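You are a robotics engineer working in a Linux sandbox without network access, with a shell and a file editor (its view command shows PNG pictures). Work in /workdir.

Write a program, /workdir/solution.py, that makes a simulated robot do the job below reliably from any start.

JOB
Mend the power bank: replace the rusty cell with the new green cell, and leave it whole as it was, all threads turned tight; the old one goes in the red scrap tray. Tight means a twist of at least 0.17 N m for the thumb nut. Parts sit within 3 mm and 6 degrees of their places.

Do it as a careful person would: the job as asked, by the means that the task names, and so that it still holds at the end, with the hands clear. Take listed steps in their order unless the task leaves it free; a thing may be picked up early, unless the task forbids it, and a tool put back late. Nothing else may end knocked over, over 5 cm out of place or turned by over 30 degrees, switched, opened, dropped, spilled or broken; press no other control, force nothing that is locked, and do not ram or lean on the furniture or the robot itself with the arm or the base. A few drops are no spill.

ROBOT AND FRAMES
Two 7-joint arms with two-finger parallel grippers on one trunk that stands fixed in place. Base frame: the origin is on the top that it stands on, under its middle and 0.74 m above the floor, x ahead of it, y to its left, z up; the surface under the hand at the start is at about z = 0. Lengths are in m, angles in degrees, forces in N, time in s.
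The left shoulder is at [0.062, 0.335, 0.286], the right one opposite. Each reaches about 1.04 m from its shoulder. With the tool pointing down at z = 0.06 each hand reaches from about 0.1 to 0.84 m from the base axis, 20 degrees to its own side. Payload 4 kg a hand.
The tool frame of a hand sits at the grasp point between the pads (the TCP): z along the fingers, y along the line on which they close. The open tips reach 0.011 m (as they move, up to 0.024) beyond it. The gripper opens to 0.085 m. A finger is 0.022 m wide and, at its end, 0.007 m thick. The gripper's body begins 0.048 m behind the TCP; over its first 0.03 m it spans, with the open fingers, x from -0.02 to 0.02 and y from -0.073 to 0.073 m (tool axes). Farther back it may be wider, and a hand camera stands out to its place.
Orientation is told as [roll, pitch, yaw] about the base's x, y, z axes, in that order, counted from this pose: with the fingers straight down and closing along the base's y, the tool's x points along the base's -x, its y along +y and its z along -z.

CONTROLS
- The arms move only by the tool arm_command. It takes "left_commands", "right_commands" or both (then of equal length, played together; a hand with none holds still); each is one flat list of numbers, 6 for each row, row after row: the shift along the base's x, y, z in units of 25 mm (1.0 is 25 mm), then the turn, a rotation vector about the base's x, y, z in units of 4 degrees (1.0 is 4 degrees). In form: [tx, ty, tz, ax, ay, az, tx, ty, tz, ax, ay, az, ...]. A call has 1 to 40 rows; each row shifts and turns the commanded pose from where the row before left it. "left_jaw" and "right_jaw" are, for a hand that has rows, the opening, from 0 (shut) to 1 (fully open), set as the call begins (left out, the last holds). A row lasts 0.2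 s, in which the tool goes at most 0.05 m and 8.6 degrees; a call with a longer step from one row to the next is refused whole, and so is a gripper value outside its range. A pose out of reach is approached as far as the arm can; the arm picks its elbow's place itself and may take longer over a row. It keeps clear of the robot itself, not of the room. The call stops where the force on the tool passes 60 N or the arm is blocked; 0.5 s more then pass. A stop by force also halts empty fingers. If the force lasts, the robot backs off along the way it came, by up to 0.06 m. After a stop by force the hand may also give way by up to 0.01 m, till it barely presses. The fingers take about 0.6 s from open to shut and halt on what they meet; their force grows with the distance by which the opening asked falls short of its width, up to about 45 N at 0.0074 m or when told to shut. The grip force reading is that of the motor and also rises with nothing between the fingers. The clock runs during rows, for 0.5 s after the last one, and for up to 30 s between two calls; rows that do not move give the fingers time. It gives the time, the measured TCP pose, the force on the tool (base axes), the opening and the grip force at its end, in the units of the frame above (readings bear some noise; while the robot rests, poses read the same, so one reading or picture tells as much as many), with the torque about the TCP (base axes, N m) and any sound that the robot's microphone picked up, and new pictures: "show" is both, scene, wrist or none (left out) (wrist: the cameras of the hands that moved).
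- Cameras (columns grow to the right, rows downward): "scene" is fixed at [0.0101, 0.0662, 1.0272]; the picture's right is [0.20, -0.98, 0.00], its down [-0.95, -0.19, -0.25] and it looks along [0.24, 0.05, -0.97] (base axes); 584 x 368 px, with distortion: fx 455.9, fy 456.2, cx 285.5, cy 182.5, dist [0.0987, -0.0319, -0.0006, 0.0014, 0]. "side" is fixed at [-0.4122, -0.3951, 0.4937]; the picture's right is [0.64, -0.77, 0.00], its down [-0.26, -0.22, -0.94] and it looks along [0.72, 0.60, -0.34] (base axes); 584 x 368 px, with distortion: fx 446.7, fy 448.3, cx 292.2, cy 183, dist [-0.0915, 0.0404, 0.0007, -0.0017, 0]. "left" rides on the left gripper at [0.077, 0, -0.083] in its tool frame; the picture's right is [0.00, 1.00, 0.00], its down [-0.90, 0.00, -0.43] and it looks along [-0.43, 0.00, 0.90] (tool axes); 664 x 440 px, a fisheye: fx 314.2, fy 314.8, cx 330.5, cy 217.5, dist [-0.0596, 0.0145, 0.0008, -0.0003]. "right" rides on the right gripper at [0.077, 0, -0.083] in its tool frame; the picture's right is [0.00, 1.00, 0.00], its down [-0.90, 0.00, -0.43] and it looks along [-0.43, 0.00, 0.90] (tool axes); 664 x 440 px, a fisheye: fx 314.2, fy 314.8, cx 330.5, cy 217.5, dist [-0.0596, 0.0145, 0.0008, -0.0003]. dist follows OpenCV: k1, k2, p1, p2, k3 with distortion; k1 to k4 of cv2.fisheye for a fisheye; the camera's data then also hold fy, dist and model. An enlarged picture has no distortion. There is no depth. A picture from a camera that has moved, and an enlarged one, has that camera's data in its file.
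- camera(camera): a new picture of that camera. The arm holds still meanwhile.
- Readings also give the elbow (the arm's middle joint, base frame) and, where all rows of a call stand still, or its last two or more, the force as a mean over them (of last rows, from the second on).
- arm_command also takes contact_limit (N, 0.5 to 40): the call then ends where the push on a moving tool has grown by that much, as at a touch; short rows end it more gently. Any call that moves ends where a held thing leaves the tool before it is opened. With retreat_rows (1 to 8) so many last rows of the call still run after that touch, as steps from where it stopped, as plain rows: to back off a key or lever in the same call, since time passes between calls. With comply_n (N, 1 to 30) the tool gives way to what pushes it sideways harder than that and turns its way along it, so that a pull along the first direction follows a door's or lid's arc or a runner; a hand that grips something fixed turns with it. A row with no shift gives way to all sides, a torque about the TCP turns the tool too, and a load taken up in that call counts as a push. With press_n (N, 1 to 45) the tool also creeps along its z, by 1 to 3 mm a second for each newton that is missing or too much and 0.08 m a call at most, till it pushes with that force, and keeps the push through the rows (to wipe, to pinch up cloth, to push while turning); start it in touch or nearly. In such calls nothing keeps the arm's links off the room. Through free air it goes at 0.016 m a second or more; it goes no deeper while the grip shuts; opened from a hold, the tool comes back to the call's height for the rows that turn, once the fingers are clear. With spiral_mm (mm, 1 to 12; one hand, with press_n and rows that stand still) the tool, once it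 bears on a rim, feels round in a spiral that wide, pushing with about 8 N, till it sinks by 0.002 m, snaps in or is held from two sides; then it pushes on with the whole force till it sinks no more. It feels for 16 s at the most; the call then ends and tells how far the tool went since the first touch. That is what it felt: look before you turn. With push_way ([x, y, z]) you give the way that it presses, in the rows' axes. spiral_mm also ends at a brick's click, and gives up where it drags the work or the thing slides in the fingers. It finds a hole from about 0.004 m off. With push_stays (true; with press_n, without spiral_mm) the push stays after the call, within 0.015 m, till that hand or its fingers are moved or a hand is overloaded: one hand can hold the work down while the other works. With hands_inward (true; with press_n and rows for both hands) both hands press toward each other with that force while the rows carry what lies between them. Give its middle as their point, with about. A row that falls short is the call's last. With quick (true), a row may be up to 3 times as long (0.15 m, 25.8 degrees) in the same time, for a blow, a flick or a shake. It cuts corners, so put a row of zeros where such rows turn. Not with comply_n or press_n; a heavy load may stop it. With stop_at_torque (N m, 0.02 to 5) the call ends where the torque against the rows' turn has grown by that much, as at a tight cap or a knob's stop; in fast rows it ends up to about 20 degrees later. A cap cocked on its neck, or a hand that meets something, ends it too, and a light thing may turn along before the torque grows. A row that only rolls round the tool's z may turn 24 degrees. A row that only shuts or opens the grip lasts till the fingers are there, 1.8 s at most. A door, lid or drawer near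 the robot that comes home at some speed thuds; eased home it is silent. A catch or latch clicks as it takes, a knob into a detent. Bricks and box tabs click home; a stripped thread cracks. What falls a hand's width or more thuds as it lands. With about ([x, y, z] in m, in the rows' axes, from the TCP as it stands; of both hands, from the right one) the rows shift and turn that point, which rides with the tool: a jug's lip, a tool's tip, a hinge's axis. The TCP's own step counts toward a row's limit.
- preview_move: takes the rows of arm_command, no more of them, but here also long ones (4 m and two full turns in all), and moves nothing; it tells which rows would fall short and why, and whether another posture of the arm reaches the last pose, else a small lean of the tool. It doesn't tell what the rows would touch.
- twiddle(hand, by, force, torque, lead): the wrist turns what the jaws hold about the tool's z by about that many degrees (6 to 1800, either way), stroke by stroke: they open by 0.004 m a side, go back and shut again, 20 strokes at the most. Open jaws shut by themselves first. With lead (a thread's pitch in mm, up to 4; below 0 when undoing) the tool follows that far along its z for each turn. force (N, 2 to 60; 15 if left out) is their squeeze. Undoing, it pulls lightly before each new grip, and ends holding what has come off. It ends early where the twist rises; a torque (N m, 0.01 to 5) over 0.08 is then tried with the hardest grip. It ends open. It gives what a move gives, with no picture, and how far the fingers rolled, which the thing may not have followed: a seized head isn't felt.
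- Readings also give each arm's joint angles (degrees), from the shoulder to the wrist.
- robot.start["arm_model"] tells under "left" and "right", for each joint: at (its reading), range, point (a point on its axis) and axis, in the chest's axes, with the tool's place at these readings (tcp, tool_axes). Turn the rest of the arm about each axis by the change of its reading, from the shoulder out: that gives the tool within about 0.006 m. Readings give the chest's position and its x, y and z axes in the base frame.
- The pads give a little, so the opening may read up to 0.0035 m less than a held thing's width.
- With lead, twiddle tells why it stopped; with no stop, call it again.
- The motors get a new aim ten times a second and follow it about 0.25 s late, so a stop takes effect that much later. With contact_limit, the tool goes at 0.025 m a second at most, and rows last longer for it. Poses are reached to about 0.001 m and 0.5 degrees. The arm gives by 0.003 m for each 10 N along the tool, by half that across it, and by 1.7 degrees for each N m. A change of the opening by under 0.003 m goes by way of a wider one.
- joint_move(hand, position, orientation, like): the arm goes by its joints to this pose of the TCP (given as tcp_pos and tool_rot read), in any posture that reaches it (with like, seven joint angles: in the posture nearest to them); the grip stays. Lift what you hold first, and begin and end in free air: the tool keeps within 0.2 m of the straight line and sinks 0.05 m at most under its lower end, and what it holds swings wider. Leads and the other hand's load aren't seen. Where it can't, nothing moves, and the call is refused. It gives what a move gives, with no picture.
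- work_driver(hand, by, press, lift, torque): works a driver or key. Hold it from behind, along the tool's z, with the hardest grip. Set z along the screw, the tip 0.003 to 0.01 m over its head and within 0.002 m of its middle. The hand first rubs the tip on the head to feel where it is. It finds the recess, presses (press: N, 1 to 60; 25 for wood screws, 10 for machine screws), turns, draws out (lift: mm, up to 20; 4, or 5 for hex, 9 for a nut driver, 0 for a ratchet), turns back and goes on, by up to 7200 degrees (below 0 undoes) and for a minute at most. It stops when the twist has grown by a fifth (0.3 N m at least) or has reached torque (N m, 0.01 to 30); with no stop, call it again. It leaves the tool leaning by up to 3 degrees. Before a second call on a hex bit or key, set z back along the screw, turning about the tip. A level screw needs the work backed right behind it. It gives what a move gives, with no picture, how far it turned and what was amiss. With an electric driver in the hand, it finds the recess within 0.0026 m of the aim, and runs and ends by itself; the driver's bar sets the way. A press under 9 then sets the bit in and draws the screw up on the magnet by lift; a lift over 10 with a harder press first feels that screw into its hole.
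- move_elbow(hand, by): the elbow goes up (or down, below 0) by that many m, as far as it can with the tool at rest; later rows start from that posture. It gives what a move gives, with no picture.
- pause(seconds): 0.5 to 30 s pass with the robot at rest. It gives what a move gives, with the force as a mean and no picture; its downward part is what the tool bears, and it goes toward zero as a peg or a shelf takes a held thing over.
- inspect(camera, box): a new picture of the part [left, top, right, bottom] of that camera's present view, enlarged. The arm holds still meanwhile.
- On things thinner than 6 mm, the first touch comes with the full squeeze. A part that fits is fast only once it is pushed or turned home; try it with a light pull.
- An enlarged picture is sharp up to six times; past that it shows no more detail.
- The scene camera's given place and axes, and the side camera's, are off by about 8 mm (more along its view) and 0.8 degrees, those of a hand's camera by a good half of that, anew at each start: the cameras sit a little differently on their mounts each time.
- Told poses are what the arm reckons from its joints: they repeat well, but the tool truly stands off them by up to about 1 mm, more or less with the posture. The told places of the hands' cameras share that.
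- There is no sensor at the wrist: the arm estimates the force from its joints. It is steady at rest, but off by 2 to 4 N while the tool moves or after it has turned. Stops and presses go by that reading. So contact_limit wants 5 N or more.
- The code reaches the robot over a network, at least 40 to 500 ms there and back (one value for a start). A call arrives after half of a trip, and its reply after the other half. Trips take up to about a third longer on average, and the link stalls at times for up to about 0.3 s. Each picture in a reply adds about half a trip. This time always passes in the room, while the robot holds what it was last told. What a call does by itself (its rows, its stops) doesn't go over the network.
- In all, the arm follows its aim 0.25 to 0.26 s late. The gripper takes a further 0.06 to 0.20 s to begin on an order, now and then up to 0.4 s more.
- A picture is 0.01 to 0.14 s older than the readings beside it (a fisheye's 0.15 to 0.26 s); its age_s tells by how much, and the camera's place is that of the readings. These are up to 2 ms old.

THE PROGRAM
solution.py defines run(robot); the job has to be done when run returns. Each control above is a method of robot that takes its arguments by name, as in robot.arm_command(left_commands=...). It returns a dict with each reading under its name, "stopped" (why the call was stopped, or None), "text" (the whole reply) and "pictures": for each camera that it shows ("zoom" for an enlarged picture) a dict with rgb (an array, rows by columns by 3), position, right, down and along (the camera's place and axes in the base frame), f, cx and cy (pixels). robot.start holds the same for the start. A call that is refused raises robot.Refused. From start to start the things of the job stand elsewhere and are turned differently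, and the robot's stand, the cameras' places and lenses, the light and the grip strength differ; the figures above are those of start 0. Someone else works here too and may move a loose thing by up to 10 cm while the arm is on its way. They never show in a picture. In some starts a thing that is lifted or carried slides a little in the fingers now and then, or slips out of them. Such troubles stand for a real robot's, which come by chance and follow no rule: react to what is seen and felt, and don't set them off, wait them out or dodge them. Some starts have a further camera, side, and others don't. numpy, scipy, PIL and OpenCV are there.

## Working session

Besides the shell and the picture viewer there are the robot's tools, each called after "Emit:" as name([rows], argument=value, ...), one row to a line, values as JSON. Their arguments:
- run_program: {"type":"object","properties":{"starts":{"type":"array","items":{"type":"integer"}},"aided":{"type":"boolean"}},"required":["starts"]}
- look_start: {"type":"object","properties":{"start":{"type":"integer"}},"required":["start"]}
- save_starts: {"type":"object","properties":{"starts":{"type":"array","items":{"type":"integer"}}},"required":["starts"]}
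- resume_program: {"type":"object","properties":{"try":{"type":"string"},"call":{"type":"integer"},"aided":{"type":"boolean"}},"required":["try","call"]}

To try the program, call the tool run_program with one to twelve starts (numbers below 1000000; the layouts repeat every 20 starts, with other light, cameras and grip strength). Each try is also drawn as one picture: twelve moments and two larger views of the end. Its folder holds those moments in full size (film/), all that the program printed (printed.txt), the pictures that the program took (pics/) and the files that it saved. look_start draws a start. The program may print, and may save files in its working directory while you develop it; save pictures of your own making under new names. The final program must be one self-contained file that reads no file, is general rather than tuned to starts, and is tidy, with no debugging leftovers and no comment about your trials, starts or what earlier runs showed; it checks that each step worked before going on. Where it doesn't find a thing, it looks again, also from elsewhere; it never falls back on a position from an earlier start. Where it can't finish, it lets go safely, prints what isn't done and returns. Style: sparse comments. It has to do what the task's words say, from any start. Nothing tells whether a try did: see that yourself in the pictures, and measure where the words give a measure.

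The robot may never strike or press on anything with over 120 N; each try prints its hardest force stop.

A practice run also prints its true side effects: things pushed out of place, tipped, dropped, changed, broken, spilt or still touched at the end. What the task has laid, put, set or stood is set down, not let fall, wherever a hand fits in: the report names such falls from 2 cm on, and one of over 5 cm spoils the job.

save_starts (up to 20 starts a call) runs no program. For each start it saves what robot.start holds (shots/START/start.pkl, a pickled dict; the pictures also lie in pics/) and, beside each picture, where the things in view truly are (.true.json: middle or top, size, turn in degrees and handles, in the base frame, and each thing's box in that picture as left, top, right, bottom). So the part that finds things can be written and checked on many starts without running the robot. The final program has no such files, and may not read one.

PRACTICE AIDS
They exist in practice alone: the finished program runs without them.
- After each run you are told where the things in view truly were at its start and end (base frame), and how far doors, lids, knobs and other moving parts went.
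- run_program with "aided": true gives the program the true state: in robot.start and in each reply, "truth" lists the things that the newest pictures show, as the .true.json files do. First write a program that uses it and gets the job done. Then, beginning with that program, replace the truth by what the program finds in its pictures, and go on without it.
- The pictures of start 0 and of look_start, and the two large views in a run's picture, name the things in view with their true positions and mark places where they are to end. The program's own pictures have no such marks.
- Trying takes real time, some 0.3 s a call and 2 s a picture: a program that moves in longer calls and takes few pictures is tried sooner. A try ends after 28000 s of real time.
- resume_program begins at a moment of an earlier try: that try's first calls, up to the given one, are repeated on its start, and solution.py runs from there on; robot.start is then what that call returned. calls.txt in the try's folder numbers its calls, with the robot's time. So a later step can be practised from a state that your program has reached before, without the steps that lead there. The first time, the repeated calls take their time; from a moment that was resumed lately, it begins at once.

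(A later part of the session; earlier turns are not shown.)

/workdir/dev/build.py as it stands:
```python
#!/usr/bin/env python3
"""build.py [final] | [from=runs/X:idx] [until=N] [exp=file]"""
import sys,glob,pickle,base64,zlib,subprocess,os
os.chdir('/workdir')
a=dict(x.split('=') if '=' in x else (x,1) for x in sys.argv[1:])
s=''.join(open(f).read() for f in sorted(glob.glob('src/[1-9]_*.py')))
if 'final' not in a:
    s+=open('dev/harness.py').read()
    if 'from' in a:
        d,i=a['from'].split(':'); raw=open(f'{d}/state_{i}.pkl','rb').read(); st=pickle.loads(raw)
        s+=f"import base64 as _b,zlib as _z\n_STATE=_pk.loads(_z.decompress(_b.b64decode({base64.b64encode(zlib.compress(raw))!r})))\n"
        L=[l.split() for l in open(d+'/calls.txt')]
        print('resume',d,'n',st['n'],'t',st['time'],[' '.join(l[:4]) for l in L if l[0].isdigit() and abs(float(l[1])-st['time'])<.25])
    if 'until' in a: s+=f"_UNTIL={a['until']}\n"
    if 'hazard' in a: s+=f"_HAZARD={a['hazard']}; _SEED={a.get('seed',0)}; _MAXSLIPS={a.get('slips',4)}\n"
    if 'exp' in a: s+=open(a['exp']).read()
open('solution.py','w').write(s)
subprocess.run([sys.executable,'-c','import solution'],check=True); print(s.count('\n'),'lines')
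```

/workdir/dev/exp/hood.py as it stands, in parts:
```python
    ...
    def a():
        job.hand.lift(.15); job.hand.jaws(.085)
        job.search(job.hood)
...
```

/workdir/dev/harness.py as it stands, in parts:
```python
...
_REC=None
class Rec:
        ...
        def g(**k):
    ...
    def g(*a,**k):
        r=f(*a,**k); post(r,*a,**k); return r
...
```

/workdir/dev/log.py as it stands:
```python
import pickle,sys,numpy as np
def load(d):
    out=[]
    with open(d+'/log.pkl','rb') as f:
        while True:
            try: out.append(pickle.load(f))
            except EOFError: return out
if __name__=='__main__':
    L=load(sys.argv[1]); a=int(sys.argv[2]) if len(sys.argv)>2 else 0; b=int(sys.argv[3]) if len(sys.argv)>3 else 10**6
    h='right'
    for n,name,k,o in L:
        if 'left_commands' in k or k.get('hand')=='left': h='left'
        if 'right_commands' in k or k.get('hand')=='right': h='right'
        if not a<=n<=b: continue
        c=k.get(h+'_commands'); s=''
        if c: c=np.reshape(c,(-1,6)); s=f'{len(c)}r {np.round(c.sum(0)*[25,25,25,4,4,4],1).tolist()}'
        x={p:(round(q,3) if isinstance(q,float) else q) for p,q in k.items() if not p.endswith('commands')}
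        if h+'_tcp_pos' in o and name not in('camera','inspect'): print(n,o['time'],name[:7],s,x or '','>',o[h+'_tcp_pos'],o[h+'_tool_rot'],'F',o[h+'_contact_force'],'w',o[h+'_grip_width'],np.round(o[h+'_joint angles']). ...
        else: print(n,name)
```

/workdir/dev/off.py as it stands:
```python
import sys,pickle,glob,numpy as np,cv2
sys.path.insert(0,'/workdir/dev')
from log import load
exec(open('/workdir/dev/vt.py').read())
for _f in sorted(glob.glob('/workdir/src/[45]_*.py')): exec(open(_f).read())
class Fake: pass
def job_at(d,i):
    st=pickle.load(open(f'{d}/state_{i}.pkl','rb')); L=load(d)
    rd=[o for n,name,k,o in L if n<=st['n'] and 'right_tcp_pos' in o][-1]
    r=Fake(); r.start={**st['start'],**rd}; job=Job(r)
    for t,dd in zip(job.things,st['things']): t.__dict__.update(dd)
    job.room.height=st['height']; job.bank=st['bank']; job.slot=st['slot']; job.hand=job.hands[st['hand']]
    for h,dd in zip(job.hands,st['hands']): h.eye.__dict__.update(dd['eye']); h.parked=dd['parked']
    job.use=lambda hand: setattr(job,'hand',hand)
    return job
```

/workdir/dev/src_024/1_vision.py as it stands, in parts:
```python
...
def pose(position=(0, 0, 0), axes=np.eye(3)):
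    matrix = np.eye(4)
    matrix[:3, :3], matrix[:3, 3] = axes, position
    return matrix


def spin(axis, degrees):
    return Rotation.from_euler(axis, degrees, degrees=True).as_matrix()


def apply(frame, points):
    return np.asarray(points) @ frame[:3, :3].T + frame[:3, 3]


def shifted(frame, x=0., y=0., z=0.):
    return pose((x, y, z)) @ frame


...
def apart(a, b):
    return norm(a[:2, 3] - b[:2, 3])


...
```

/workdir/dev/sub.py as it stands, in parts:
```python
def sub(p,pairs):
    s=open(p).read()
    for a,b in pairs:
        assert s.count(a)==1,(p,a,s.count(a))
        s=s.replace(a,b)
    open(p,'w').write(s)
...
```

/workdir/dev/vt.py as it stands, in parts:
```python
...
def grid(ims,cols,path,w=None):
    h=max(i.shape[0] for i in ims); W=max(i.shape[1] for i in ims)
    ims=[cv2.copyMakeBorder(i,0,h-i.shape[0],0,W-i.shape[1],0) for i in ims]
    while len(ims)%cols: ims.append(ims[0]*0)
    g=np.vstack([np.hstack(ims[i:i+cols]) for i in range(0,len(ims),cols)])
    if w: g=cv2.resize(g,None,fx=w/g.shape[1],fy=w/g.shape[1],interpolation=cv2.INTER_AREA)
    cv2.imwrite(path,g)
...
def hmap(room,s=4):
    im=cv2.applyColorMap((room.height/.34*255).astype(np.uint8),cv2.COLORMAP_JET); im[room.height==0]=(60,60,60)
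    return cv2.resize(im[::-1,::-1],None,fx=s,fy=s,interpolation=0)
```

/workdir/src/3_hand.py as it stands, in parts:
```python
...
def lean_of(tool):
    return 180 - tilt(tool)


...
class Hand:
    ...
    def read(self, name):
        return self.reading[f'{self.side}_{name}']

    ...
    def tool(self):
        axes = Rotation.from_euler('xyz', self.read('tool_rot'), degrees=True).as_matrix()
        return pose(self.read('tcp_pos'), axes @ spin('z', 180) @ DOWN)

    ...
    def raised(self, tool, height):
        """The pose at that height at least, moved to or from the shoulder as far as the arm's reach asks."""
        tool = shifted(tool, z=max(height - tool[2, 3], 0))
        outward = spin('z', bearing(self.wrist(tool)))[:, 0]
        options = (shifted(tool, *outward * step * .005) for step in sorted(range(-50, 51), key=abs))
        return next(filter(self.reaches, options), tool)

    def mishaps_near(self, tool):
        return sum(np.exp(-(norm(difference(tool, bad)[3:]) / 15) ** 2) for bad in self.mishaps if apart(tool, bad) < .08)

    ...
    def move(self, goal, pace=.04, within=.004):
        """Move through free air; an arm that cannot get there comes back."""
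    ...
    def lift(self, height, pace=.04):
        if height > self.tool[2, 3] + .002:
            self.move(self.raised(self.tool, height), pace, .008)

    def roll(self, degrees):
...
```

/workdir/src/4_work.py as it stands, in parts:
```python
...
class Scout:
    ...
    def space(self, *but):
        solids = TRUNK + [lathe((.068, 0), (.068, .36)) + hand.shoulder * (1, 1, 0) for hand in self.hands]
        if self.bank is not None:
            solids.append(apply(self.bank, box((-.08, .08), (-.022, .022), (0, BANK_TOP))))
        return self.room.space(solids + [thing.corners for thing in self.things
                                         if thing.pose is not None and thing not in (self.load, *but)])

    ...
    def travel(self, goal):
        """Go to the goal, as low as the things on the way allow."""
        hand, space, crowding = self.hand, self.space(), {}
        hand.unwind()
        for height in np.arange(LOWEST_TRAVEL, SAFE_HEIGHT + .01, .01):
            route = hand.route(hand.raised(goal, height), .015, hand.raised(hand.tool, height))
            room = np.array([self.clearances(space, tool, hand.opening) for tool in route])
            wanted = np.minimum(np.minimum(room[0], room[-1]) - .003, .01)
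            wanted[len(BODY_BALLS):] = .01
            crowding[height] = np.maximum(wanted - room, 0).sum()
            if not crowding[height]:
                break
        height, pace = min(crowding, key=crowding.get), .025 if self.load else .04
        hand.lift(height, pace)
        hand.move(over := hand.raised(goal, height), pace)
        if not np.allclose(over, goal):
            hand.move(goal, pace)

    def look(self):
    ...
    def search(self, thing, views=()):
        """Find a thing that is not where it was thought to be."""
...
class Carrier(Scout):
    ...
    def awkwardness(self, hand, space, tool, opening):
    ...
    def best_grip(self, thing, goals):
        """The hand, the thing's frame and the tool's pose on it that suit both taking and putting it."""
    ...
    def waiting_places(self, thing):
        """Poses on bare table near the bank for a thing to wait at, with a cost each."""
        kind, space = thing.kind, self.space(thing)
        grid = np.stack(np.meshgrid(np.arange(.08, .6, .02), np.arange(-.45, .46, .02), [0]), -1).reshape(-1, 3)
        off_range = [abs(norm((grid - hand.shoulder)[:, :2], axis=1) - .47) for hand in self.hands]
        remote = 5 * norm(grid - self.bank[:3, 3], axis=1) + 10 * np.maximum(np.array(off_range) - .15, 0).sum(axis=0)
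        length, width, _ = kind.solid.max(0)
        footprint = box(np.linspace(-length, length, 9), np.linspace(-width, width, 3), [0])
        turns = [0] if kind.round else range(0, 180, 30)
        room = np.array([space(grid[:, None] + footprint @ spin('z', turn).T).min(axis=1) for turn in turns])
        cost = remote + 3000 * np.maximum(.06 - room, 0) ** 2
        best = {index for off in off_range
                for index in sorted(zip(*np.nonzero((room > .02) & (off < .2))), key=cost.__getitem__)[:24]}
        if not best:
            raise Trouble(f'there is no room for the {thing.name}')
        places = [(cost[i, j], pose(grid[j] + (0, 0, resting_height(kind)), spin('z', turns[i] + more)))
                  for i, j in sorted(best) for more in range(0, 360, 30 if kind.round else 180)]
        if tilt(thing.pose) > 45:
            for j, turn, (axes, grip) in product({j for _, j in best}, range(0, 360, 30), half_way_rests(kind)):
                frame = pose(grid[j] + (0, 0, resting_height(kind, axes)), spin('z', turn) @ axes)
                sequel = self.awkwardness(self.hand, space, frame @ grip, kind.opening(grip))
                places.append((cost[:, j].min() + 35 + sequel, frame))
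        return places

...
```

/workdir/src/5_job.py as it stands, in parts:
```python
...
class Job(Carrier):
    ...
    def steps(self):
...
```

View /tmp/a.png

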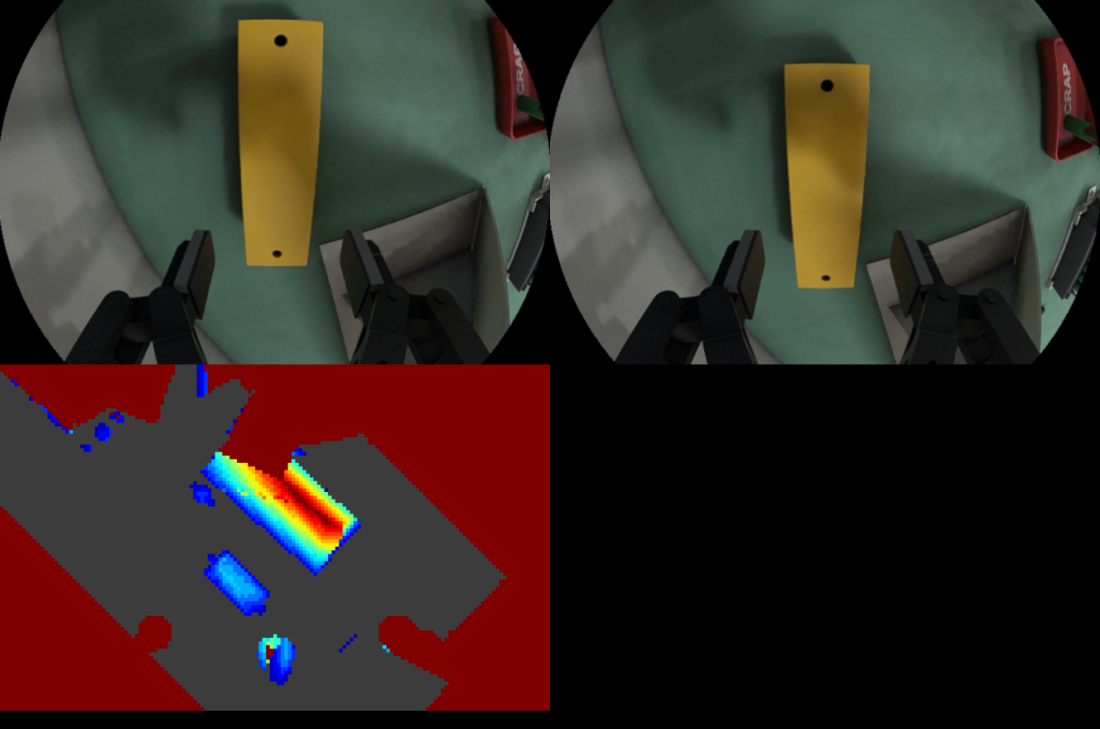

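```bash
cd /workdir && cat > /tmp/e.py <<'E'
import sys; sys.path.insert(0,'dev')
from sub import *
sub('src/3_hand.py',[("""    def mishaps_near(self, tool):""","""    def way_up(self, tool, height):
        \"\"\"The turning points of the way to that height: straight up as far as the arm reaches, then aslant.\"\"\"
        top = self.raised(tool, height)
        if apart(top, tool) < .015:
            return [top]
        rises = (shifted(tool, z=rise) for rise in np.arange(height - tool[2, 3], 0, -.01))
        return [next(filter(self.reaches, rises), tool), top]

    def mishaps_near(self, tool):"""),
("""            self.move(self.raised(self.tool, height), pace, .008)
""","""            for goal in self.way_up(self.tool, height):
                self.move(goal, pace, .008)
""")])
sub('src/4_work.py',[("""        hand.move(over := hand.raised(goal, height), pace)
        if not np.allclose(over, goal):
            hand.move(goal, pace)
""","""        way_down = hand.way_up(goal, height)[::-1]
        for point in way_down + [goal] * (not np.allclose(way_down[-1], goal)):
            hand.move(point, pace)
"""),
("""        length, width, _ = kind.solid.max(0)
""","""        remote += 8 * (space(np.linspace(self.bank[:3, 3], grid, 16) + (0, 0, .17)).min(axis=0) < .04)
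        length, width, _ = kind.solid.max(0)
""")])
E
python3 /tmp/e.py; cat > /tmp/t.py <<'E'
exec(open('dev/off.py').read())
import os
seen={}
for d in sorted(glob.glob('runs/02[1-4]_*')):
    if os.path.exists(d+'/state_5.pkl'): seen[int(d.split('start')[1])%20]=d
for lay,d in sorted(seen.items()):
    out=[]
    for i,name in (3,'hood'),(4,'board'):
        job=job_at(d,i); t=getattr(job,name); t0=time.time()
        goals=job.waiting_places(t); hand,frame,grip=job.best_grip(t,goals); job.hand=hand
        job.load=t; job.hold=inv(grip)
        sp=job.space(job.tray); c,g=min(((e+job.awkwardness(hand,sp,g@grip,.06),g) for e,g in goals),key=lambda x:x[0])
        old=getattr(job_at(d,i+1),name).pose
        out.append(f'{name} {hand.side[0]} lean {lean_of(grip):.0f}/{grip[1,1]:.0f} d {apart(g,job.bank):.2f} (was {apart(old,job.bank):.2f}) c {c:.1f} {time.time()-t0:.1f}s')
    print(lay,*out,sep=' | ')
E
python3 /tmp/t.py
```

```text
0 | hood r lean 0/-1 d 0.27 (was 0.27) c 1.4 0.4s | board r lean 0/-1 d 0.18 (was 0.13) c 2.8 0.6s
1 | hood r lean 0/-1 d 0.25 (was 0.25) c 2.4 0.6s | board r lean 0/-1 d 0.32 (was 0.08) c 2.2 0.5s
2 | hood r lean 0/-1 d 0.23 (was 0.23) c 1.7 0.6s | board r lean 0/-1 d 0.19 (was 0.19) c 2.4 0.5s
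3 | hood r lean 0/-1 d 0.22 (was 0.22) c 1.7 0.5s | board r lean 0/-1 d 0.18 (was 0.33) c 2.8 0.5s
4 | hood r lean 0/-1 d 0.32 (was 0.31) c 1.7 0.5s | board r lean 0/-1 d 0.23 (was 0.24) c 2.0 0.5s
5 | hood r lean 0/-1 d 0.37 (was 0.17) c 2.8 0.5s | board r lean 0/-1 d 0.34 (was 0.34) c 2.6 0.5s
6 | hood r lean 0/-1 d 0.41 (was 0.17) c 3.4 0.3s | board r lean 0/-1 d 0.42 (was 0.26) c 3.3 0.5s
7 | hood r lean 0/-1 d 0.30 (was 0.30) c 2.2 0.5s | board r lean 0/-1 d 0.18 (was 0.18) c 2.1 0.3s
8 | hood r lean 0/-1 d 0.20 (was 0.25) c 2.3 0.3s | board r lean 0/-1 d 0.23 (was 0.22) c 3.0 0.3s
9 | hood r lean 0/-1 d 0.36 (was 0.36) c 2.2 0.4s | board r lean 0/-1 d 0.23 (was 0.24) c 2.3 0.4s
10 | hood r lean 0/-1 d 0.34 (was 0.34) c 2.6 0.4s | board r lean 0/-1 d 0.14 (was 0.14) c 2.2 0.4s
11 | hood r lean 0/-1 d 0.26 (was 0.26) c 1.4 0.3s | board r lean 0/-1 d 0.23 (was 0.23) c 3.0 0.4s
12 | hood r lean 0/-1 d 0.15 (was 0.44) c 3.4 0.4s | board r lean 0/-1 d 0.15 (was 0.13) c 2.7 0.5s
13 | hood r lean 0/-1 d 0.42 (was 0.17) c 3.3 0.4s | board r lean 0/-1 d 0.42 (was 0.26) c 3.3 0.4s
14 | hood l lean 0/1 d 0.30 (was 0.22) c 1.6 0.4s | board l lean 0/1 d 0.36 (was 0.36) c 1.9 0.5s
15 | hood r lean 0/-1 d 0.18 (was 0.21) c 2.3 0.4s | board r lean 0/-1 d 0.19 (was 0.19) c 2.3 0.4s
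16 | hood r lean 0/-1 d 0.42 (was 0.17) c 3.3 0.5s | board r lean 0/-1 d 0.42 (was 0.16) c 3.3 0.4s
17 | hood r lean 0/-1 d 0.23 (was 0.20) c 1.2 0.4s | board r lean 0/-1 d 0.32 (was 0.32) c 2.0 0.3s
18 | hood r lean 0/-1 d 0.20 (was 0.32) c 2.3 0.4s | board r lean 0/-1 d 0.18 (was 0.18) c 2.1 0.4s
19 | hood r lean 0/-1 d 0.42 (was 0.42) c 3.3 0.4s | board r lean 0/-1 d 0.18 (was 0.16) c 2.8 0.3s
```

```bash
cd /workdir && cat > /tmp/t.py <<'E'
exec(open('dev/off.py').read())
import os
seen={}
for d in sorted(glob.glob('runs/02[1-4]_*')):
    if os.path.exists(d+'/state_5.pkl'): seen[int(d.split('start')[1])%20]=d
ims=[]
def px(p): return np.c_[(151-1-(p[:,1]+.75)/.01)*4+2,(95-1-(p[:,0]+.15)/.01)*4+2].astype(np.int32)
for lay in 5,6,12,13,16,19:
    d=seen[lay]; job=job_at(d,3); t=job.hood; goals=job.waiting_places(t); im=hmap(job.room).copy()
    for e,g in sorted(goals,key=lambda x:-x[0]):
        cv2.polylines(im,[cv2.convexHull(px(apply(g,t.kind.solid)))],True,(0,255,0) if e<5 else (255,0,255),1)
    cv2.polylines(im,[cv2.convexHull(px(job_at(d,4).hood.corners))],True,(0,255,255),2)
    for n in job.nuts+[job.cell,job.tray]: cv2.polylines(im,[cv2.convexHull(px(n.corners))],True,(255,255,255),1)
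    cv2.putText(im,f'{lay} {min(e for e,g in goals):.1f}',(10,30),0,1,(255,255,255),2); ims.append(im[60:,40:-40])
grid(ims,3,'/tmp/a.png',1400)
E
python3 /tmp/t.py
```

```text
(no output)
```

View /tmp/a.png

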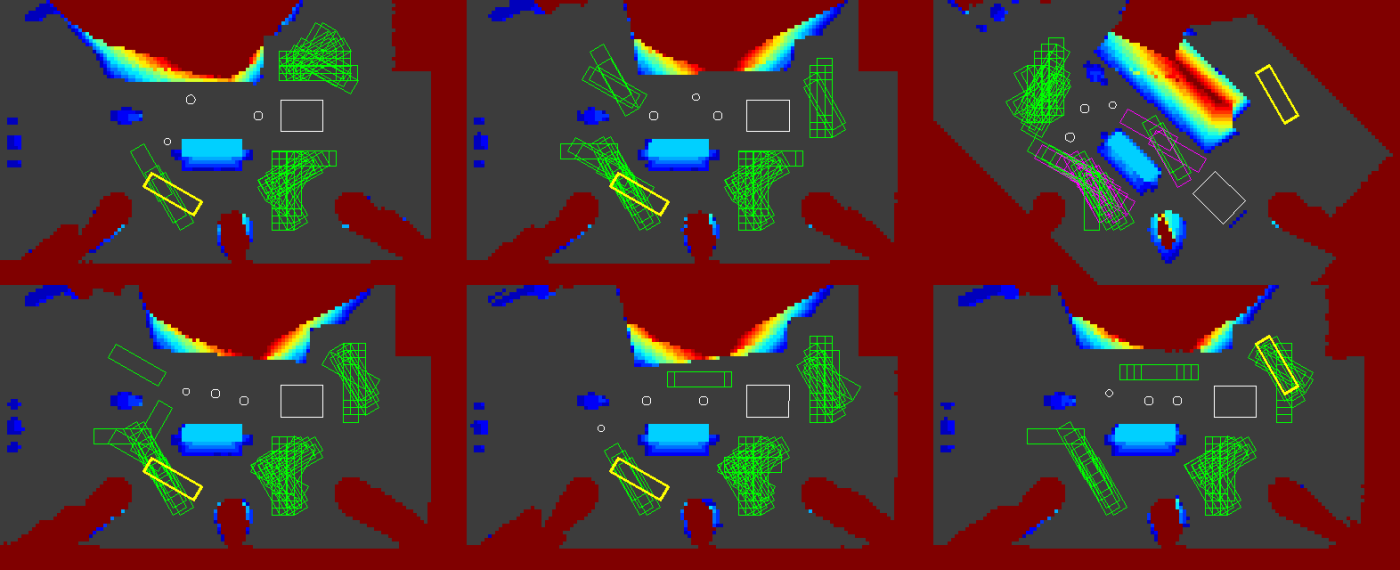

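```bash
cd /workdir && grep -n "SLIP\|==\|Trying\|search" runs/024_start41/out.txt | cut -c1-140 | tail -32 | head -22; grep -n "Ttilt 180" runs/024_*/out.txt | grep hood | cut -c1-150 | head -3; sed -n '/^198 /,/^200 /p' runs/024_start57/calls.txt
```

```text
28:[171 369s] ** SLIP hood at [228.7 -90.9 141.1]
29:Trying to lift off the hood: the load slipped out of the fingers
31:[181 389s]    search hood [229.2 -91.2  76.1] 90 tilt 0 err [ 0.2 -0.2  1.1] yaw -0.0 Ttilt 0
32:[181 389s] == 3 lift off the hood
39:[197 418s] ** SLIP hood at [159.6 150.   82. ]
40:Trying to lift off the hood: the load slipped out of the fingers
42:[207 437s]    search hood [159.7 147.5  23.5] 60 tilt 0 err [ 1.7 -0.5  0.5] yaw 0.1 Ttilt 0
43:[207 437s] == 3 lift off the hood
44:[207 437s] == 4 lift off the contact board
50:[222 460s] ** SLIP contact board at [270.1 -35.1 146.9]
51:Trying to lift off the contact board: the load slipped out of the fingers
53:[232 479s]    search contact board [281.4 -30.1   1.8] 92 tilt 0 err [ 0.4 -0.1 -4.2] yaw 0.2 Ttilt 0
54:[232 479s] == 4 lift off the contact board
55:[232 479s] == 5 find the rusty cell
58:[237 486s] == 6 put the rusty cell in the tray
64:[252 509s] ** SLIP rusty cell at [239.1 -99.3 190.5]
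65:Trying to put the rusty cell in the tray: the load slipped out of the fingers
69:[266 533s]    search rusty cell [284.3 -86.3  10.2] 167 tilt 90 err [ 0.3  0.7 -1.8] yaw 0.0 Ttilt 93
70:[266 533s] == 6 put the rusty cell in the tray
81:[293 576s] == 7 put in the new cell
95:[329 631s] == 8 put back the contact board
98:Trying to put back the contact board: the right arm fell short
runs/024_start55/out.txt:113:[377 686s]    search hood [322.   55.5  21.7] 105 tilt 0 err [ 1.  -1.5 -1.3] yaw -0.2 Ttilt 180
runs/024_start55/out.txt:116:[383 694s]    locate hood True [321.   55.2  22.8] 105.0 tilt 0.0 [1. 1.] err [ 0.  -1.8 -0.2] yaw -0.0 Ttilt 180
198 464.9 s arm_command
199 465.1 s camera
200 466.1 s preview_move
```

```bash
cd /workdir && sed -n '108,135p' runs/024_start55/out.txt | cut -c1-140 | grep -v "align\|touch"; python3 dev/build.py from=runs/024_start41:8 until=9
```

```text
[368 669s] ** SLIP hood at [234.8  54.2 167.4]
Trying to put back the hood: the load slipped out of the fingers
[369 670s] !! TROUBLE; recover
[377 686s]    search hood [322.   55.5  21.7] 105 tilt 0 err [ 1.  -1.5 -1.3] yaw -0.2 Ttilt 180
[377 686s] == 9 put back the hood
[378 686s]    grip hood right turn 105 lean 0
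[383 694s]    locate hood True [321.   55.2  22.8] 105.0 tilt 0.0 [1. 1.] err [ 0.  -1.8 -0.2] yaw -0.0 Ttilt 180
[391 708s] arm_command: stopped in row 6 (right hand): the held thing left the tool; the commanded pose is now the measured one 
Trying to put back the hood: the load slipped out of the fingers
[391 708s] !! TROUBLE; recover
[399 725s]    search hood [413.8  88.6  23.2] 99 tilt 0 err [ 0.8 -1.4  0.2] yaw 0.4 Ttilt 0
[399 725s] == 9 put back the hood
[400 725s]    grip hood right turn 99 lean 0
[409 738s]    locate hood True [413.3  88.4  24. ] 99.5 tilt 0.0 [0.74 0.94] err [ 0.3 -1.6  1. ] yaw 0.5 Ttilt 0
[420 757s]    hold hood [-0.4 -0.2 22.1] d [-0.4 -0.2  0.1 -0.   0.3 -0.1] [0.99] w 0.044 err [-0.5 -0.9  1.3] yaw 0.1 Ttilt 0
[425 765s]    hold hood [-0.5 -0.2 22.5] d [-0.1  0.   0.4  0.  -0.1  0.1] [0.99] w 0.044 err [ 0.5 -1.7  1.2] yaw 0.5 Ttilt 0
resume runs/024_start41 n 329 t 631.0 ['328 631.0 s arm_command', '329 631.1 s camera']
1644 lines
```

Emit:
resume_program(try="024_start41", call=329, aided=true)

```text
start 41: the program ran to its end; ended at 717 s after 60 calls; force stops 0; side effects: none; picture: runs/026_start41/film.png
truly, at the start (base frame, m): green cell middle [0.381, 0.078, 0.033], turned 70.0 degrees; yellow hood middle [0.228, -0.09, 0.075], turned -90.0 degrees; thumb nut middle [0.228, -0.022, 0.105], turned -90.0 degrees; thumb nut middle [0.228, -0.158, 0.105], turned -90.0 degrees; scrap top [0.314, -0.195, 0.004], turned 93.0 degrees; leaflet middle [0.578, -0.111, 0.133], turned -98.0 degrees; magnifying glass middle [0.618, 0.33, 0.009], turned -65.0 degrees; ring binder middle [0.588, -0.64, 0.159], turned -90.0 degrees; red scrap tray middle [0.314, -0.195, 0.012], turned 93.0 degrees; power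 bank middle [0.212, -0.09, 0.056], turned -90.0 degrees
truly, at the end (base frame, m): green cell middle [0.228, -0.091, 0.049], turned 109.0 degrees; blue contact board middle [0.228, -0.09, 0.087], turned -90.0 degrees; yellow hood middle [0.158, 0.148, 0.023], turned -120.0 degrees; thumb nut middle [0.341, -0.049, 0.007], turned -14.0 degrees; thumb nut middle [0.24, 0.091, 0.007], turned 36.0 degrees; rusty cell middle [0.315, -0.196, 0.013], turned -177.0 degrees; scrap top [0.314, -0.195, 0.004], turned 93.0 degrees; power bank middle [0.211, -0.09, 0.056], turned -90.0 degrees; red scrap tray middle [0.314, -0.195, 0.012], turned 93.0 degrees; leaflet middle [0.578, -0.111, 0.133], turned -98.0 degrees
```

```bash
cd /workdir && cut -c1-150 runs/026_start41/out.txt | grep -v align; cat > dev/exp/hood2.py <<'E'
def _EXPERIMENT(job,steps):
    _REC.n=377
    def a():
        job.hood.pose=pose((.32,.05,.023),spin('z',100))
        job.search(job.hood)
    return [('search',a),steps[0]]
E
python3 dev/build.py from=runs/024_start55:9 exp=dev/exp/hood2.py
```

```text
[329 631s] == 8 put back the contact board
[330 631s]    grip contact board right turn 2 lean 15
[337 641s]    locate contact board True [280.6 -30.5   2.1] 91.4 tilt 0.0 [0.91 0.91] err [ 0.6 -0.5 -3.9] yaw 0.4 Ttilt 0
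[340 646s]      touch False [-0.3  0.  -0.4] z 29.7 F [1.8, 1.9, -1.0]
[342 650s]      touch False [-0.1  0.3 -0.3] z 58.5 F [0.9, -1.8, -0.6]
[346 656s]    hold contact board [ 2.   0.1 28.5] d [-0.   0.1  0.2 -0.1  0.6  0. ] [0.9] w 0.0281 err [ 0.3 -1.  -4.6] yaw 0.3 Ttilt 0
[348 660s]      touch True [0.4 0.2 8.1] z 30.0 F [-2.0, -1.7, 3.1]
[348 660s]    let go contact board [380.  30.   2.] 180 gap 0.1
[351 663s]    grip contact board right turn 180 lean 0
[357 672s]    locate contact board True [380.8  30.5   1.6] -179.9 tilt 0.0 [0.99 0.99] err [ 0.8 -0.5 -4.4] yaw 0.1 Ttilt 0
[359 676s]      touch False [ 0.1  0.1 -0.5] z 27.1 F [2.1, 0.0, -1.6]
[361 680s]      touch False [-0.3  0.1  0.5] z 56.9 F [-1.9, -1.2, -1.8]
[364 685s]    hold contact board [ 0.6  0.2 25.5] d [ 0.5  0.2  0.2 -0.  -0.1  0.2] [0.99] w 0.0159 err [ 0.9 -0.5 -4.9] yaw 0.1 Ttilt 0
[366 688s]      touch False [-0.1 -0.  -0.5] z 139.0 F [0.1, -0.3, 1.9]
[369 692s]      touch False [-0.1 -0.1  0.1] z 128.2 F [1.4, -0.6, 0.1]
[370 692s]    hold contact board [ 0.6  0.3 25.5] d [ 0.   0.1  0.  -0.   0.3  0.1] [0.98] w 0.0159 err [ 0.3 -1.3 -4.3] yaw -0.3 Ttilt 0
[371 694s]      touch True [ 0.6  0.3 13.1] z 116.6 F [-2.1, 0.9, -0.6]
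[372 697s]      touch False [-0.2 -0.4 -0.3] z 150.9 F [-0.3, -0.4, 0.1]
[374 698s]    hold contact board [ 0.9  0.3 25.7] d [0.3 0.  0.1 0.  2.4 0. ] [0.95] w 0.0159 err [ 1.2  0.  -5.4] yaw -0.2 Ttilt 3
[376 701s]      touch False [ 0.1 -0.1 -0.2] z 139.5 F [0.2, 0.3, 1.5]
[378 704s]      touch False [0.2 0.4 0. ] z 128.5 F [0.1, 1.1, 0.2]
[379 704s]    hold contact board [ 0.5  0.3 25.6] d [-0.4 -0.1 -0.1 -0.   0.  -0.1] [0.96] w 0.0159 err [ 0.5 -0.9 -5.1] yaw -0.1 Ttilt 0
[380 707s]      touch True [ 0.2 -0.2  4.3] z 107.9 F [1.1, -1.6, 0.5]
[380 707s]    let go contact board [228.2 -90.9  83. ] 90 gap -0.7
[389 717s] end; real 138
resume runs/024_start55 n 352 t 646.0 ['351 646.0 s arm_command', '352 646.1 s camera']
1649 lines
```

Emit:
resume_program(try="024_start55", call=377, aided=true)

```text
start 55: the program ran to its end; ended at 1058 s after 215 calls; force stops 0; side effects: none; picture: runs/027_start55/film.png
truly, at the start (base frame, m): green cell middle [0.416, -0.131, 0.033], turned 174.0 degrees; yellow hood middle [0.228, -0.04, 0.075], turned -90.0 degrees; thumb nut middle [0.228, 0.028, 0.105], turned -90.0 degrees; thumb nut middle [0.228, -0.108, 0.105], turned -90.0 degrees; scrap top [0.318, -0.29, 0.004], turned -90.0 degrees; ring binder middle [0.588, -0.59, 0.159], turned -90.0 degrees; leaflet middle [0.549, 0.009, 0.133], turned -89.0 degrees; red scrap tray middle [0.318, -0.29, 0.012], turned -90.0 degrees; power bank middle [0.212, -0.04, 0.056], turned -90.0 degrees
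truly, at the end (base frame, m): green cell middle [0.229, 0.004, 0.049], turned -89.0 degrees; green cell middle [0.229, -0.018, 0.049], turned -90.0 degrees; green cell middle [0.228, -0.041, 0.049], turned 100.0 degrees; green cell middle [0.229, -0.063, 0.049], turned -90.0 degrees; green cell middle [0.229, -0.086, 0.049], turned -90.0 degrees; blue contact board middle [0.228, -0.041, 0.087], turned -90.0 degrees; yellow hood middle [0.229, -0.04, 0.075], turned -90.0 degrees; thumb nut middle [0.344, -0.041, 0.006], turned 174.0 degrees; thumb nut middle [0.32, -0.108, 0.007], turned -5.0 degrees; rusty cell middle [0.334, -0.292, 0.037], turned -120.0 degrees; scrap top [0.318, -0.29, 0.004], turned -90.0 degrees; power bank middle [0.213, -0.041, 0.056], turned -90.0 degrees; leaflet middle [0.549, 0.009, 0.133], turned -89.0 degrees; red scrap tray middle [0.318, -0.29, 0.012], turned -90.0 degrees
Trying to put back the hood: the load slipped out of the fingers
Trying to put back the hood: the right arm fell short
Trying to put back the hood: the right arm fell short
Trying to put back the hood: the load slipped out of the fingers
```

```bash
cd /workdir && cut -c1-150 runs/027_start55/out.txt | grep -v "align\|contrast"
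```

```text
[385 708s]    spots [0. 0. 1.] -0.21 [0.99]
[387 710s]    spots [0.97 0.26 0.  ] -0.34 [0.96]
[387 710s]    spots [ 0.  0. -1.] 0 [0.96]
[389 716s]    spots [-0.97 -0.26 -0.  ] -0.33 [0.91]
[389 716s]    search hood [321.2  55.4  23.3] 105 tilt 180 err [ 0.2 -1.6  0.3] yaw -0.1 Ttilt 180
[389 716s] == 9 put back the hood
[390 716s]    grip hood right turn 105 lean 45
[399 730s]    locate hood True [321.1  55.   22.6] 104.6 tilt 180.0 [0.91 0.86] err [ 0.1 -2.  -0.4] yaw -0.4 Ttilt 180
[403 737s]      touch False [-0.3 -0.2 -0.3] z 37.9 F [-0.2, -2.0, -0.4]
[405 742s]      touch False [-0.4  0.2 -0.1] z 68.5 F [-0.6, 0.0, -3.1]
[406 745s] arm_command: stopped in row 4 (right hand): the held thing left the tool; the commanded pose is now the measured one 
Trying to put back the hood: the load slipped out of the fingers
[406 745s] !! TROUBLE; recover
[421 771s]    spots [0.06 0.14 0.99] -0.19 [0.97]
[423 773s]    spots [ 0.96  0.26 -0.09] -0.34 [0.89]
[423 773s]    spots [-0.06 -0.14 -0.99] 0 [0.89]
[429 783s]    spots [-0.96 -0.26  0.09] -0.34 [0.91]
[429 783s]    search hood [323.1  32.2  29.2] 106 tilt 171 err [-1.9 -3.8 -0.8] yaw 0.6 Ttilt 175
[439 799s]    otherwise False
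[449 819s]    spots [-0.45  0.03  0.89] 0 [0.23 0.38 0.38]
[456 830s]    spots [ 0.45 -0.03 -0.89] -0.36 [0.51]
[456 830s]    search first thumb nut [226.8 -45.6  90.6] 0 tilt 27 err [-93.2  62.4  83.6] yaw 0.0 Ttilt 0
[456 830s]    locate first thumb nut False [226.8 -45.6  90.6] 0.4 tilt 26.6 [0.51] err [-93.2  62.4  83.6] yaw 0.0 Ttilt 0
[456 830s] == 9 put back the hood
[458 830s]    grip hood right turn -75 lean 53
[466 845s]    locate hood True [324.4  35.4  30.4] 104.9 tilt 174.8 [0.93 0.84] err [-0.6 -0.6  0.4] yaw -0.1 Ttilt 175
[471 855s]      touch False [0.1 0.8 0. ] z 48.4 F [1.6, -0.1, -0.3]
[473 860s]      touch False [ 0.4 -0.6 -0.1] z 78.2 F [-0.7, -1.0, -2.5]
[476 865s]    hold hood [-28.5  -0.1  71.8] d [ 0.  -0.1  0.1 -0.  -0.1 -0.1] [1.] w 0.044 err [ 0.4 -1.4 -0.5] yaw -24.8 Ttilt 90
[478 870s]      touch True [ 0.1 -0.2  7.6] z 156.0 F [-0.6, -1.3, 0.9]
[478 870s]    let go hood [180. 110.  80.] -30 gap -0.4
[481 873s]    grip hood right turn 150 lean 45
[495 905s]    locate hood True [179.1 108.4  80. ] -30.0 tilt 90.0 [0.99 1.  ] err [ 0.1 -1.6 -0. ] yaw -16.0 Ttilt 90
Trying to put back the hood: the right arm fell short
[500 920s] !! TROUBLE; recover
[501 921s] == 9 put back the hood
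[502 921s]    grip hood right turn -30 lean 45
[507 928s]    locate hood True [178.8 108.4  80.3] -30.3 tilt 90.0 [0.76 0.75] err [-0.2 -1.6  0.3] yaw -16.3 Ttilt 90
[512 937s]      touch False [ 0.  -0.1 -0. ] z 153.8 F [1.1, -0.4, -0.9]
[514 942s]      touch False [ 0.2 -0.7 -0. ] z 183.7 F [-0.4, 0.5, 0.1]
[517 947s]    hold hood [41.6 -0.1 63.7] d [ 0.6 -0.1  0.4 -0.   0.1  0. ] [1.] w 0.044 err [ 0.1 -1.7 -0.7] yaw 0.2 Ttilt 0
[519 952s]      touch True [-0.1  0.9  7.4] z 38.3 F [-0.1, 0.7, 0.6]
[519 952s]    let go hood [320.   70.   23.2] -30 gap -0.2
Trying to put back the hood: the right arm fell short
[525 958s] !! TROUBLE; recover
[527 962s] == 9 put back the hood
[528 962s]    grip hood right turn -30 lean 0
[533 968s]    locate hood True [319.1  70.3  23.5] -30.0 tilt 0.0 [1. 1.] err [-0.9 -1.7  0.5] yaw -0.0 Ttilt 0
[535 972s]      touch False [ 0.3  0.4 -0. ] z 45.5 F [-1.4, 1.1, 0.7]
[537 975s] arm_command: stopped in row 8 (right hand): the held thing left the tool; the commanded pose is now the measured one 
Trying to put back the hood: the load slipped out of the fingers
[537 975s] !! TROUBLE; recover
[552 997s]    spots [0. 0. 1.] 3.41 [1.]
[555 1003s]    spots [-0.5  -0.87  0.  ] -0.33 [0.95]
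[555 1003s]    spots [-0. -0. -1.] 0 [0.95]
[559 1010s]    spots [ 0.5   0.87 -0.  ] -0.37 [0.95]
[559 1010s]    search hood [323.1  75.1  24.4] -30 tilt 0 err [-0.9 -2.9  1.4] yaw 0.1 Ttilt 0
[559 1010s] == 9 put back the hood
[560 1010s]    grip hood right turn -30 lean 0
[565 1017s]    locate hood True [323.1  75.6  23.9] -29.8 tilt 0.0 [1. 1.] err [-0.9 -2.4  0.9] yaw 0.2 Ttilt 0
[570 1025s]      touch False [-0.1  0.6 -0.2] z 45.7 F [-0.7, 0.2, 0.1]
[572 1029s]      touch False [ 0.3 -0.6 -0. ] z 75.1 F [-0.2, 0.1, -1.2]
[575 1035s]    hold hood [-0.2 -0.2 22. ] d [-0.7 -0.2  0.2 -0.   0.1 -0. ] [0.97] w 0.044 err [ 0.  -1.8  0.4] yaw -0.0 Ttilt 0
[577 1040s]      touch False [-0.6 -0.5 -0.1] z 114.2 F [-0.7, -1.2, 0.4]
[582 1047s]      touch False [-0.2  0.1  0.3] z 103.2 F [-0.7, 0.0, -0.7]
[583 1047s]    hold hood [-0.6 -0.2 22.2] d [-0.4  0.   0.2  0.  -0.1  0. ] [0.97] w 0.044 err [-0.3 -2.4  1. ] yaw -0.2 Ttilt 0
[584 1048s]      touch True [-0.5  0.6  5.6] z 98.1 F [-0.5, -0.7, -1.2]
[584 1048s]    let go hood [228.6 -41.9  75.2] 90 gap 0.6
[592 1058s] end; real 500
```

```bash
cd /workdir && python3 dev/log.py runs/027_start55 104 149 | grep -v camera | cut -c1-190 | sed 's/ F \[[^]]*\]//' | awk 'NR<=18 || NR>=33'
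```

```text
(no output)
```

```bash
cd /workdir && (python3 dev/log.py runs/027_start55 481 501; python3 dev/log.py runs/027_start55 520 527) | grep -v camera | cut -c1-210 | sed 's/ F \[[^]]*\]//'
```

```text
481 preview_move
482 875.2 arm_com 2r [0.0, 0.0, 0.0, 0.0, 0.0, 0.0] {'right_jaw': np.float64(0.718)} > [0.1514, 0.1263, 0.1945] [0.6, 30.0, 150.5] w 0.0611 [66, 51, -57, 79, -125, -100, 24] 
483 877.2 arm_com 5r [0.0, 0.0, 100.5, 0.0, 0.0, 0.0]  > [0.1516, 0.1264, 0.2944] [0.6, 30.0, 150.5] w 0.0611 [70, 42, -50, 69, -132, -108, 35] 
484 883.0 arm_com 27r [97.9, -56.5, 0.6, 8.5, -4.5, 179.9]  > [0.2361, 0.0782, 0.2947] [-0.2, 43.1, -53.6] w 0.0611 [27, 99, -161, 106, -98, -117, 175] 
485 883.8 arm_com 6r [13.4, -8.3, 0.3, 1.4, 1.3, 23.5]  > [0.2361, 0.0782, 0.295] [-0.2, 43.1, -53.7] w 0.0611 [27, 99, -161, 106, -98, -117, 175] 
486 884.7 move_el  {'hand': 'right', 'by': 0.3} > [0.2361, 0.0782, 0.295] [-0.2, 43.1, -53.7] w 0.0611 [27, 99, -161, 106, -98, -117, 175] 
487 885.4 arm_com 6r [13.4, -8.3, -0.0, 1.4, 1.3, 23.6]  > [0.2352, 0.0771, 0.2948] [-0.2, 43.1, -53.2] w 0.0611 [27, 99, -161, 106, -99, -117, 176] 
488 890.8 arm_com 24r [-83.6, 49.3, -0.4, -7.4, 5.9, -156.8]  > [0.1512, 0.1268, 0.2956] [0.6, 29.9, 150.3] w 0.0611 [70, 42, -52, 69, -132, -108, 35] 
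490 897.6 arm_com 27r [83.0, -48.1, -80.6, 8.5, -4.5, 180.1]  > [0.2237, 0.086, 0.2258] [-0.1, 43.1, -55.1] w 0.0611 [28, 108, -159, 114, -92, -117, 175] 
491 898.4 arm_com 6r [10.5, -7.3, -10.8, 1.3, 1.3, 25.0]  > [0.2238, 0.0861, 0.2262] [0.0, 43.0, -55.1] w 0.0611 [28, 108, -159, 114, -92, -117, 175] 
492 899.3 move_el  {'hand': 'right', 'by': 0.3} > [0.2238, 0.0861, 0.2262] [-0.1, 43.0, -55.1] w 0.0611 [28, 108, -159, 114, -92, -117, 175] 
493 900.0 arm_com 6r [10.4, -7.4, -11.2, 1.4, 1.4, 25.0]  > [0.2238, 0.0861, 0.2262] [-0.1, 43.0, -55.1] w 0.0611 [28, 108, -159, 114, -92, -117, 175] 
494 905.4 arm_com 24r [-72.6, 40.7, 69.4, -7.3, 6.1, -155.0]  > [0.1507, 0.1264, 0.2965] [0.9, 29.9, 150.6] w 0.0611 [70, 42, -51, 69, -132, -108, 35] 
496 911.7 arm_com 27r [74.0, -44.3, -51.5, 8.6, -4.4, 179.9]  > [0.2159, 0.0873, 0.2507] [-0.4, 43.2, -52.7] w 0.0611 [30, 105, -160, 111, -95, -117, 175] 
497 912.5 arm_com 6r [8.8, -5.2, -5.7, 1.4, 1.2, 22.4]  > [0.2147, 0.0871, 0.2508] [-0.3, 43.2, -52.7] w 0.0611 [30, 105, -160, 111, -95, -117, 175] 
498 913.3 move_el  {'hand': 'right', 'by': 0.3} > [0.2148, 0.0871, 0.2508] [-0.3, 43.2, -52.7] w 0.0611 [30, 105, -160, 111, -95, -117, 175] 
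499 914.1 arm_com 6r [9.9, -5.0, -5.8, 1.3, 1.2, 22.5]  > [0.2146, 0.0865, 0.2507] [-0.3, 43.2, -52.2] w 0.0611 [30, 105, -160, 111, -95, -117, 176] 
500 919.5 arm_com 24r [-63.9, 39.9, 45.8, -7.6, 5.7, -157.9]  > [0.1502, 0.1264, 0.2972] [1.0, 29.6, 150.6] w 0.0611 [70, 42, -50, 68, -133, -108, 36] 
501 920.8 arm_com 2r [0.0, 0.0, 0.0, 0.0, 0.0, 0.0] {'right_jaw': 0.919} > [0.1503, 0.1264, 0.2972] [1.0, 29.6, 150.6] w 0.0781 [70, 42, -50, 68, -133, -108, 36] 
520 953.4 arm_com 2r [0.0, 0.0, 0.0, 0.0, 0.0, 0.0] {'right_jaw': 0.718} > [0.2555, 0.1083, 0.0383] [0.0, 45.3, 149.5] w 0.0611 [86, 59, -6, 84, -135, -72, 31] 
521 954.2 arm_com 8r [-29.5, 17.4, 33.9, 0.0, 0.0, 0.0]  > [0.2534, 0.1092, 0.0405] [-0.1, 45.2, 149.5] w 0.0611 [86, 59, -6, 84, -135, -73, 31] 
522 954.9 arm_com 8r [-27.4, 16.5, 31.7, -0.1, -0.1, -0.1]  > [0.2537, 0.109, 0.0402] [0.0, 45.3, 149.5] w 0.0611 [86, 59, -6, 84, -135, -73, 31] 
523 955.8 move_el  {'hand': 'right', 'by': 0.3} > [0.2537, 0.109, 0.0403] [0.0, 45.3, 149.5] w 0.0611 [86, 59, -6, 84, -135, -73, 31] 
524 956.5 arm_com 8r [-27.7, 16.7, 31.9, 0.0, 0.0, 0.0]  > [0.2537, 0.109, 0.0403] [0.0, 45.3, 149.5] w 0.0611 [86, 59, -6, 84, -135, -73, 31] 
525 957.7 arm_com 3r [1.8, -0.7, -2.0, 0.0, 0.0, 0.0]  > [0.2558, 0.1082, 0.039] [0.0, 45.3, 149.5] w 0.0611 [86, 59, -6, 84, -135, -72, 31] 
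526 959.0 arm_com 2r [0.0, 0.0, 0.0, 0.0, 0.0, 0.0] {'right_jaw': 0.919} > [0.256, 0.1082, 0.0381] [0.0, 45.3, 149.5] w 0.0784 [86, 59, -6, 84, -135, -72, 31] 
527 961.6 arm_com 10r [0.0, 0.0, 113.9, 0.0, 0.0, 0.0]  > [0.2557, 0.1081, 0.1525] [-0.2, 45.2, 149.6] w 0.0784 [86, 47, -6, 83, -138, -81, 40] 
```

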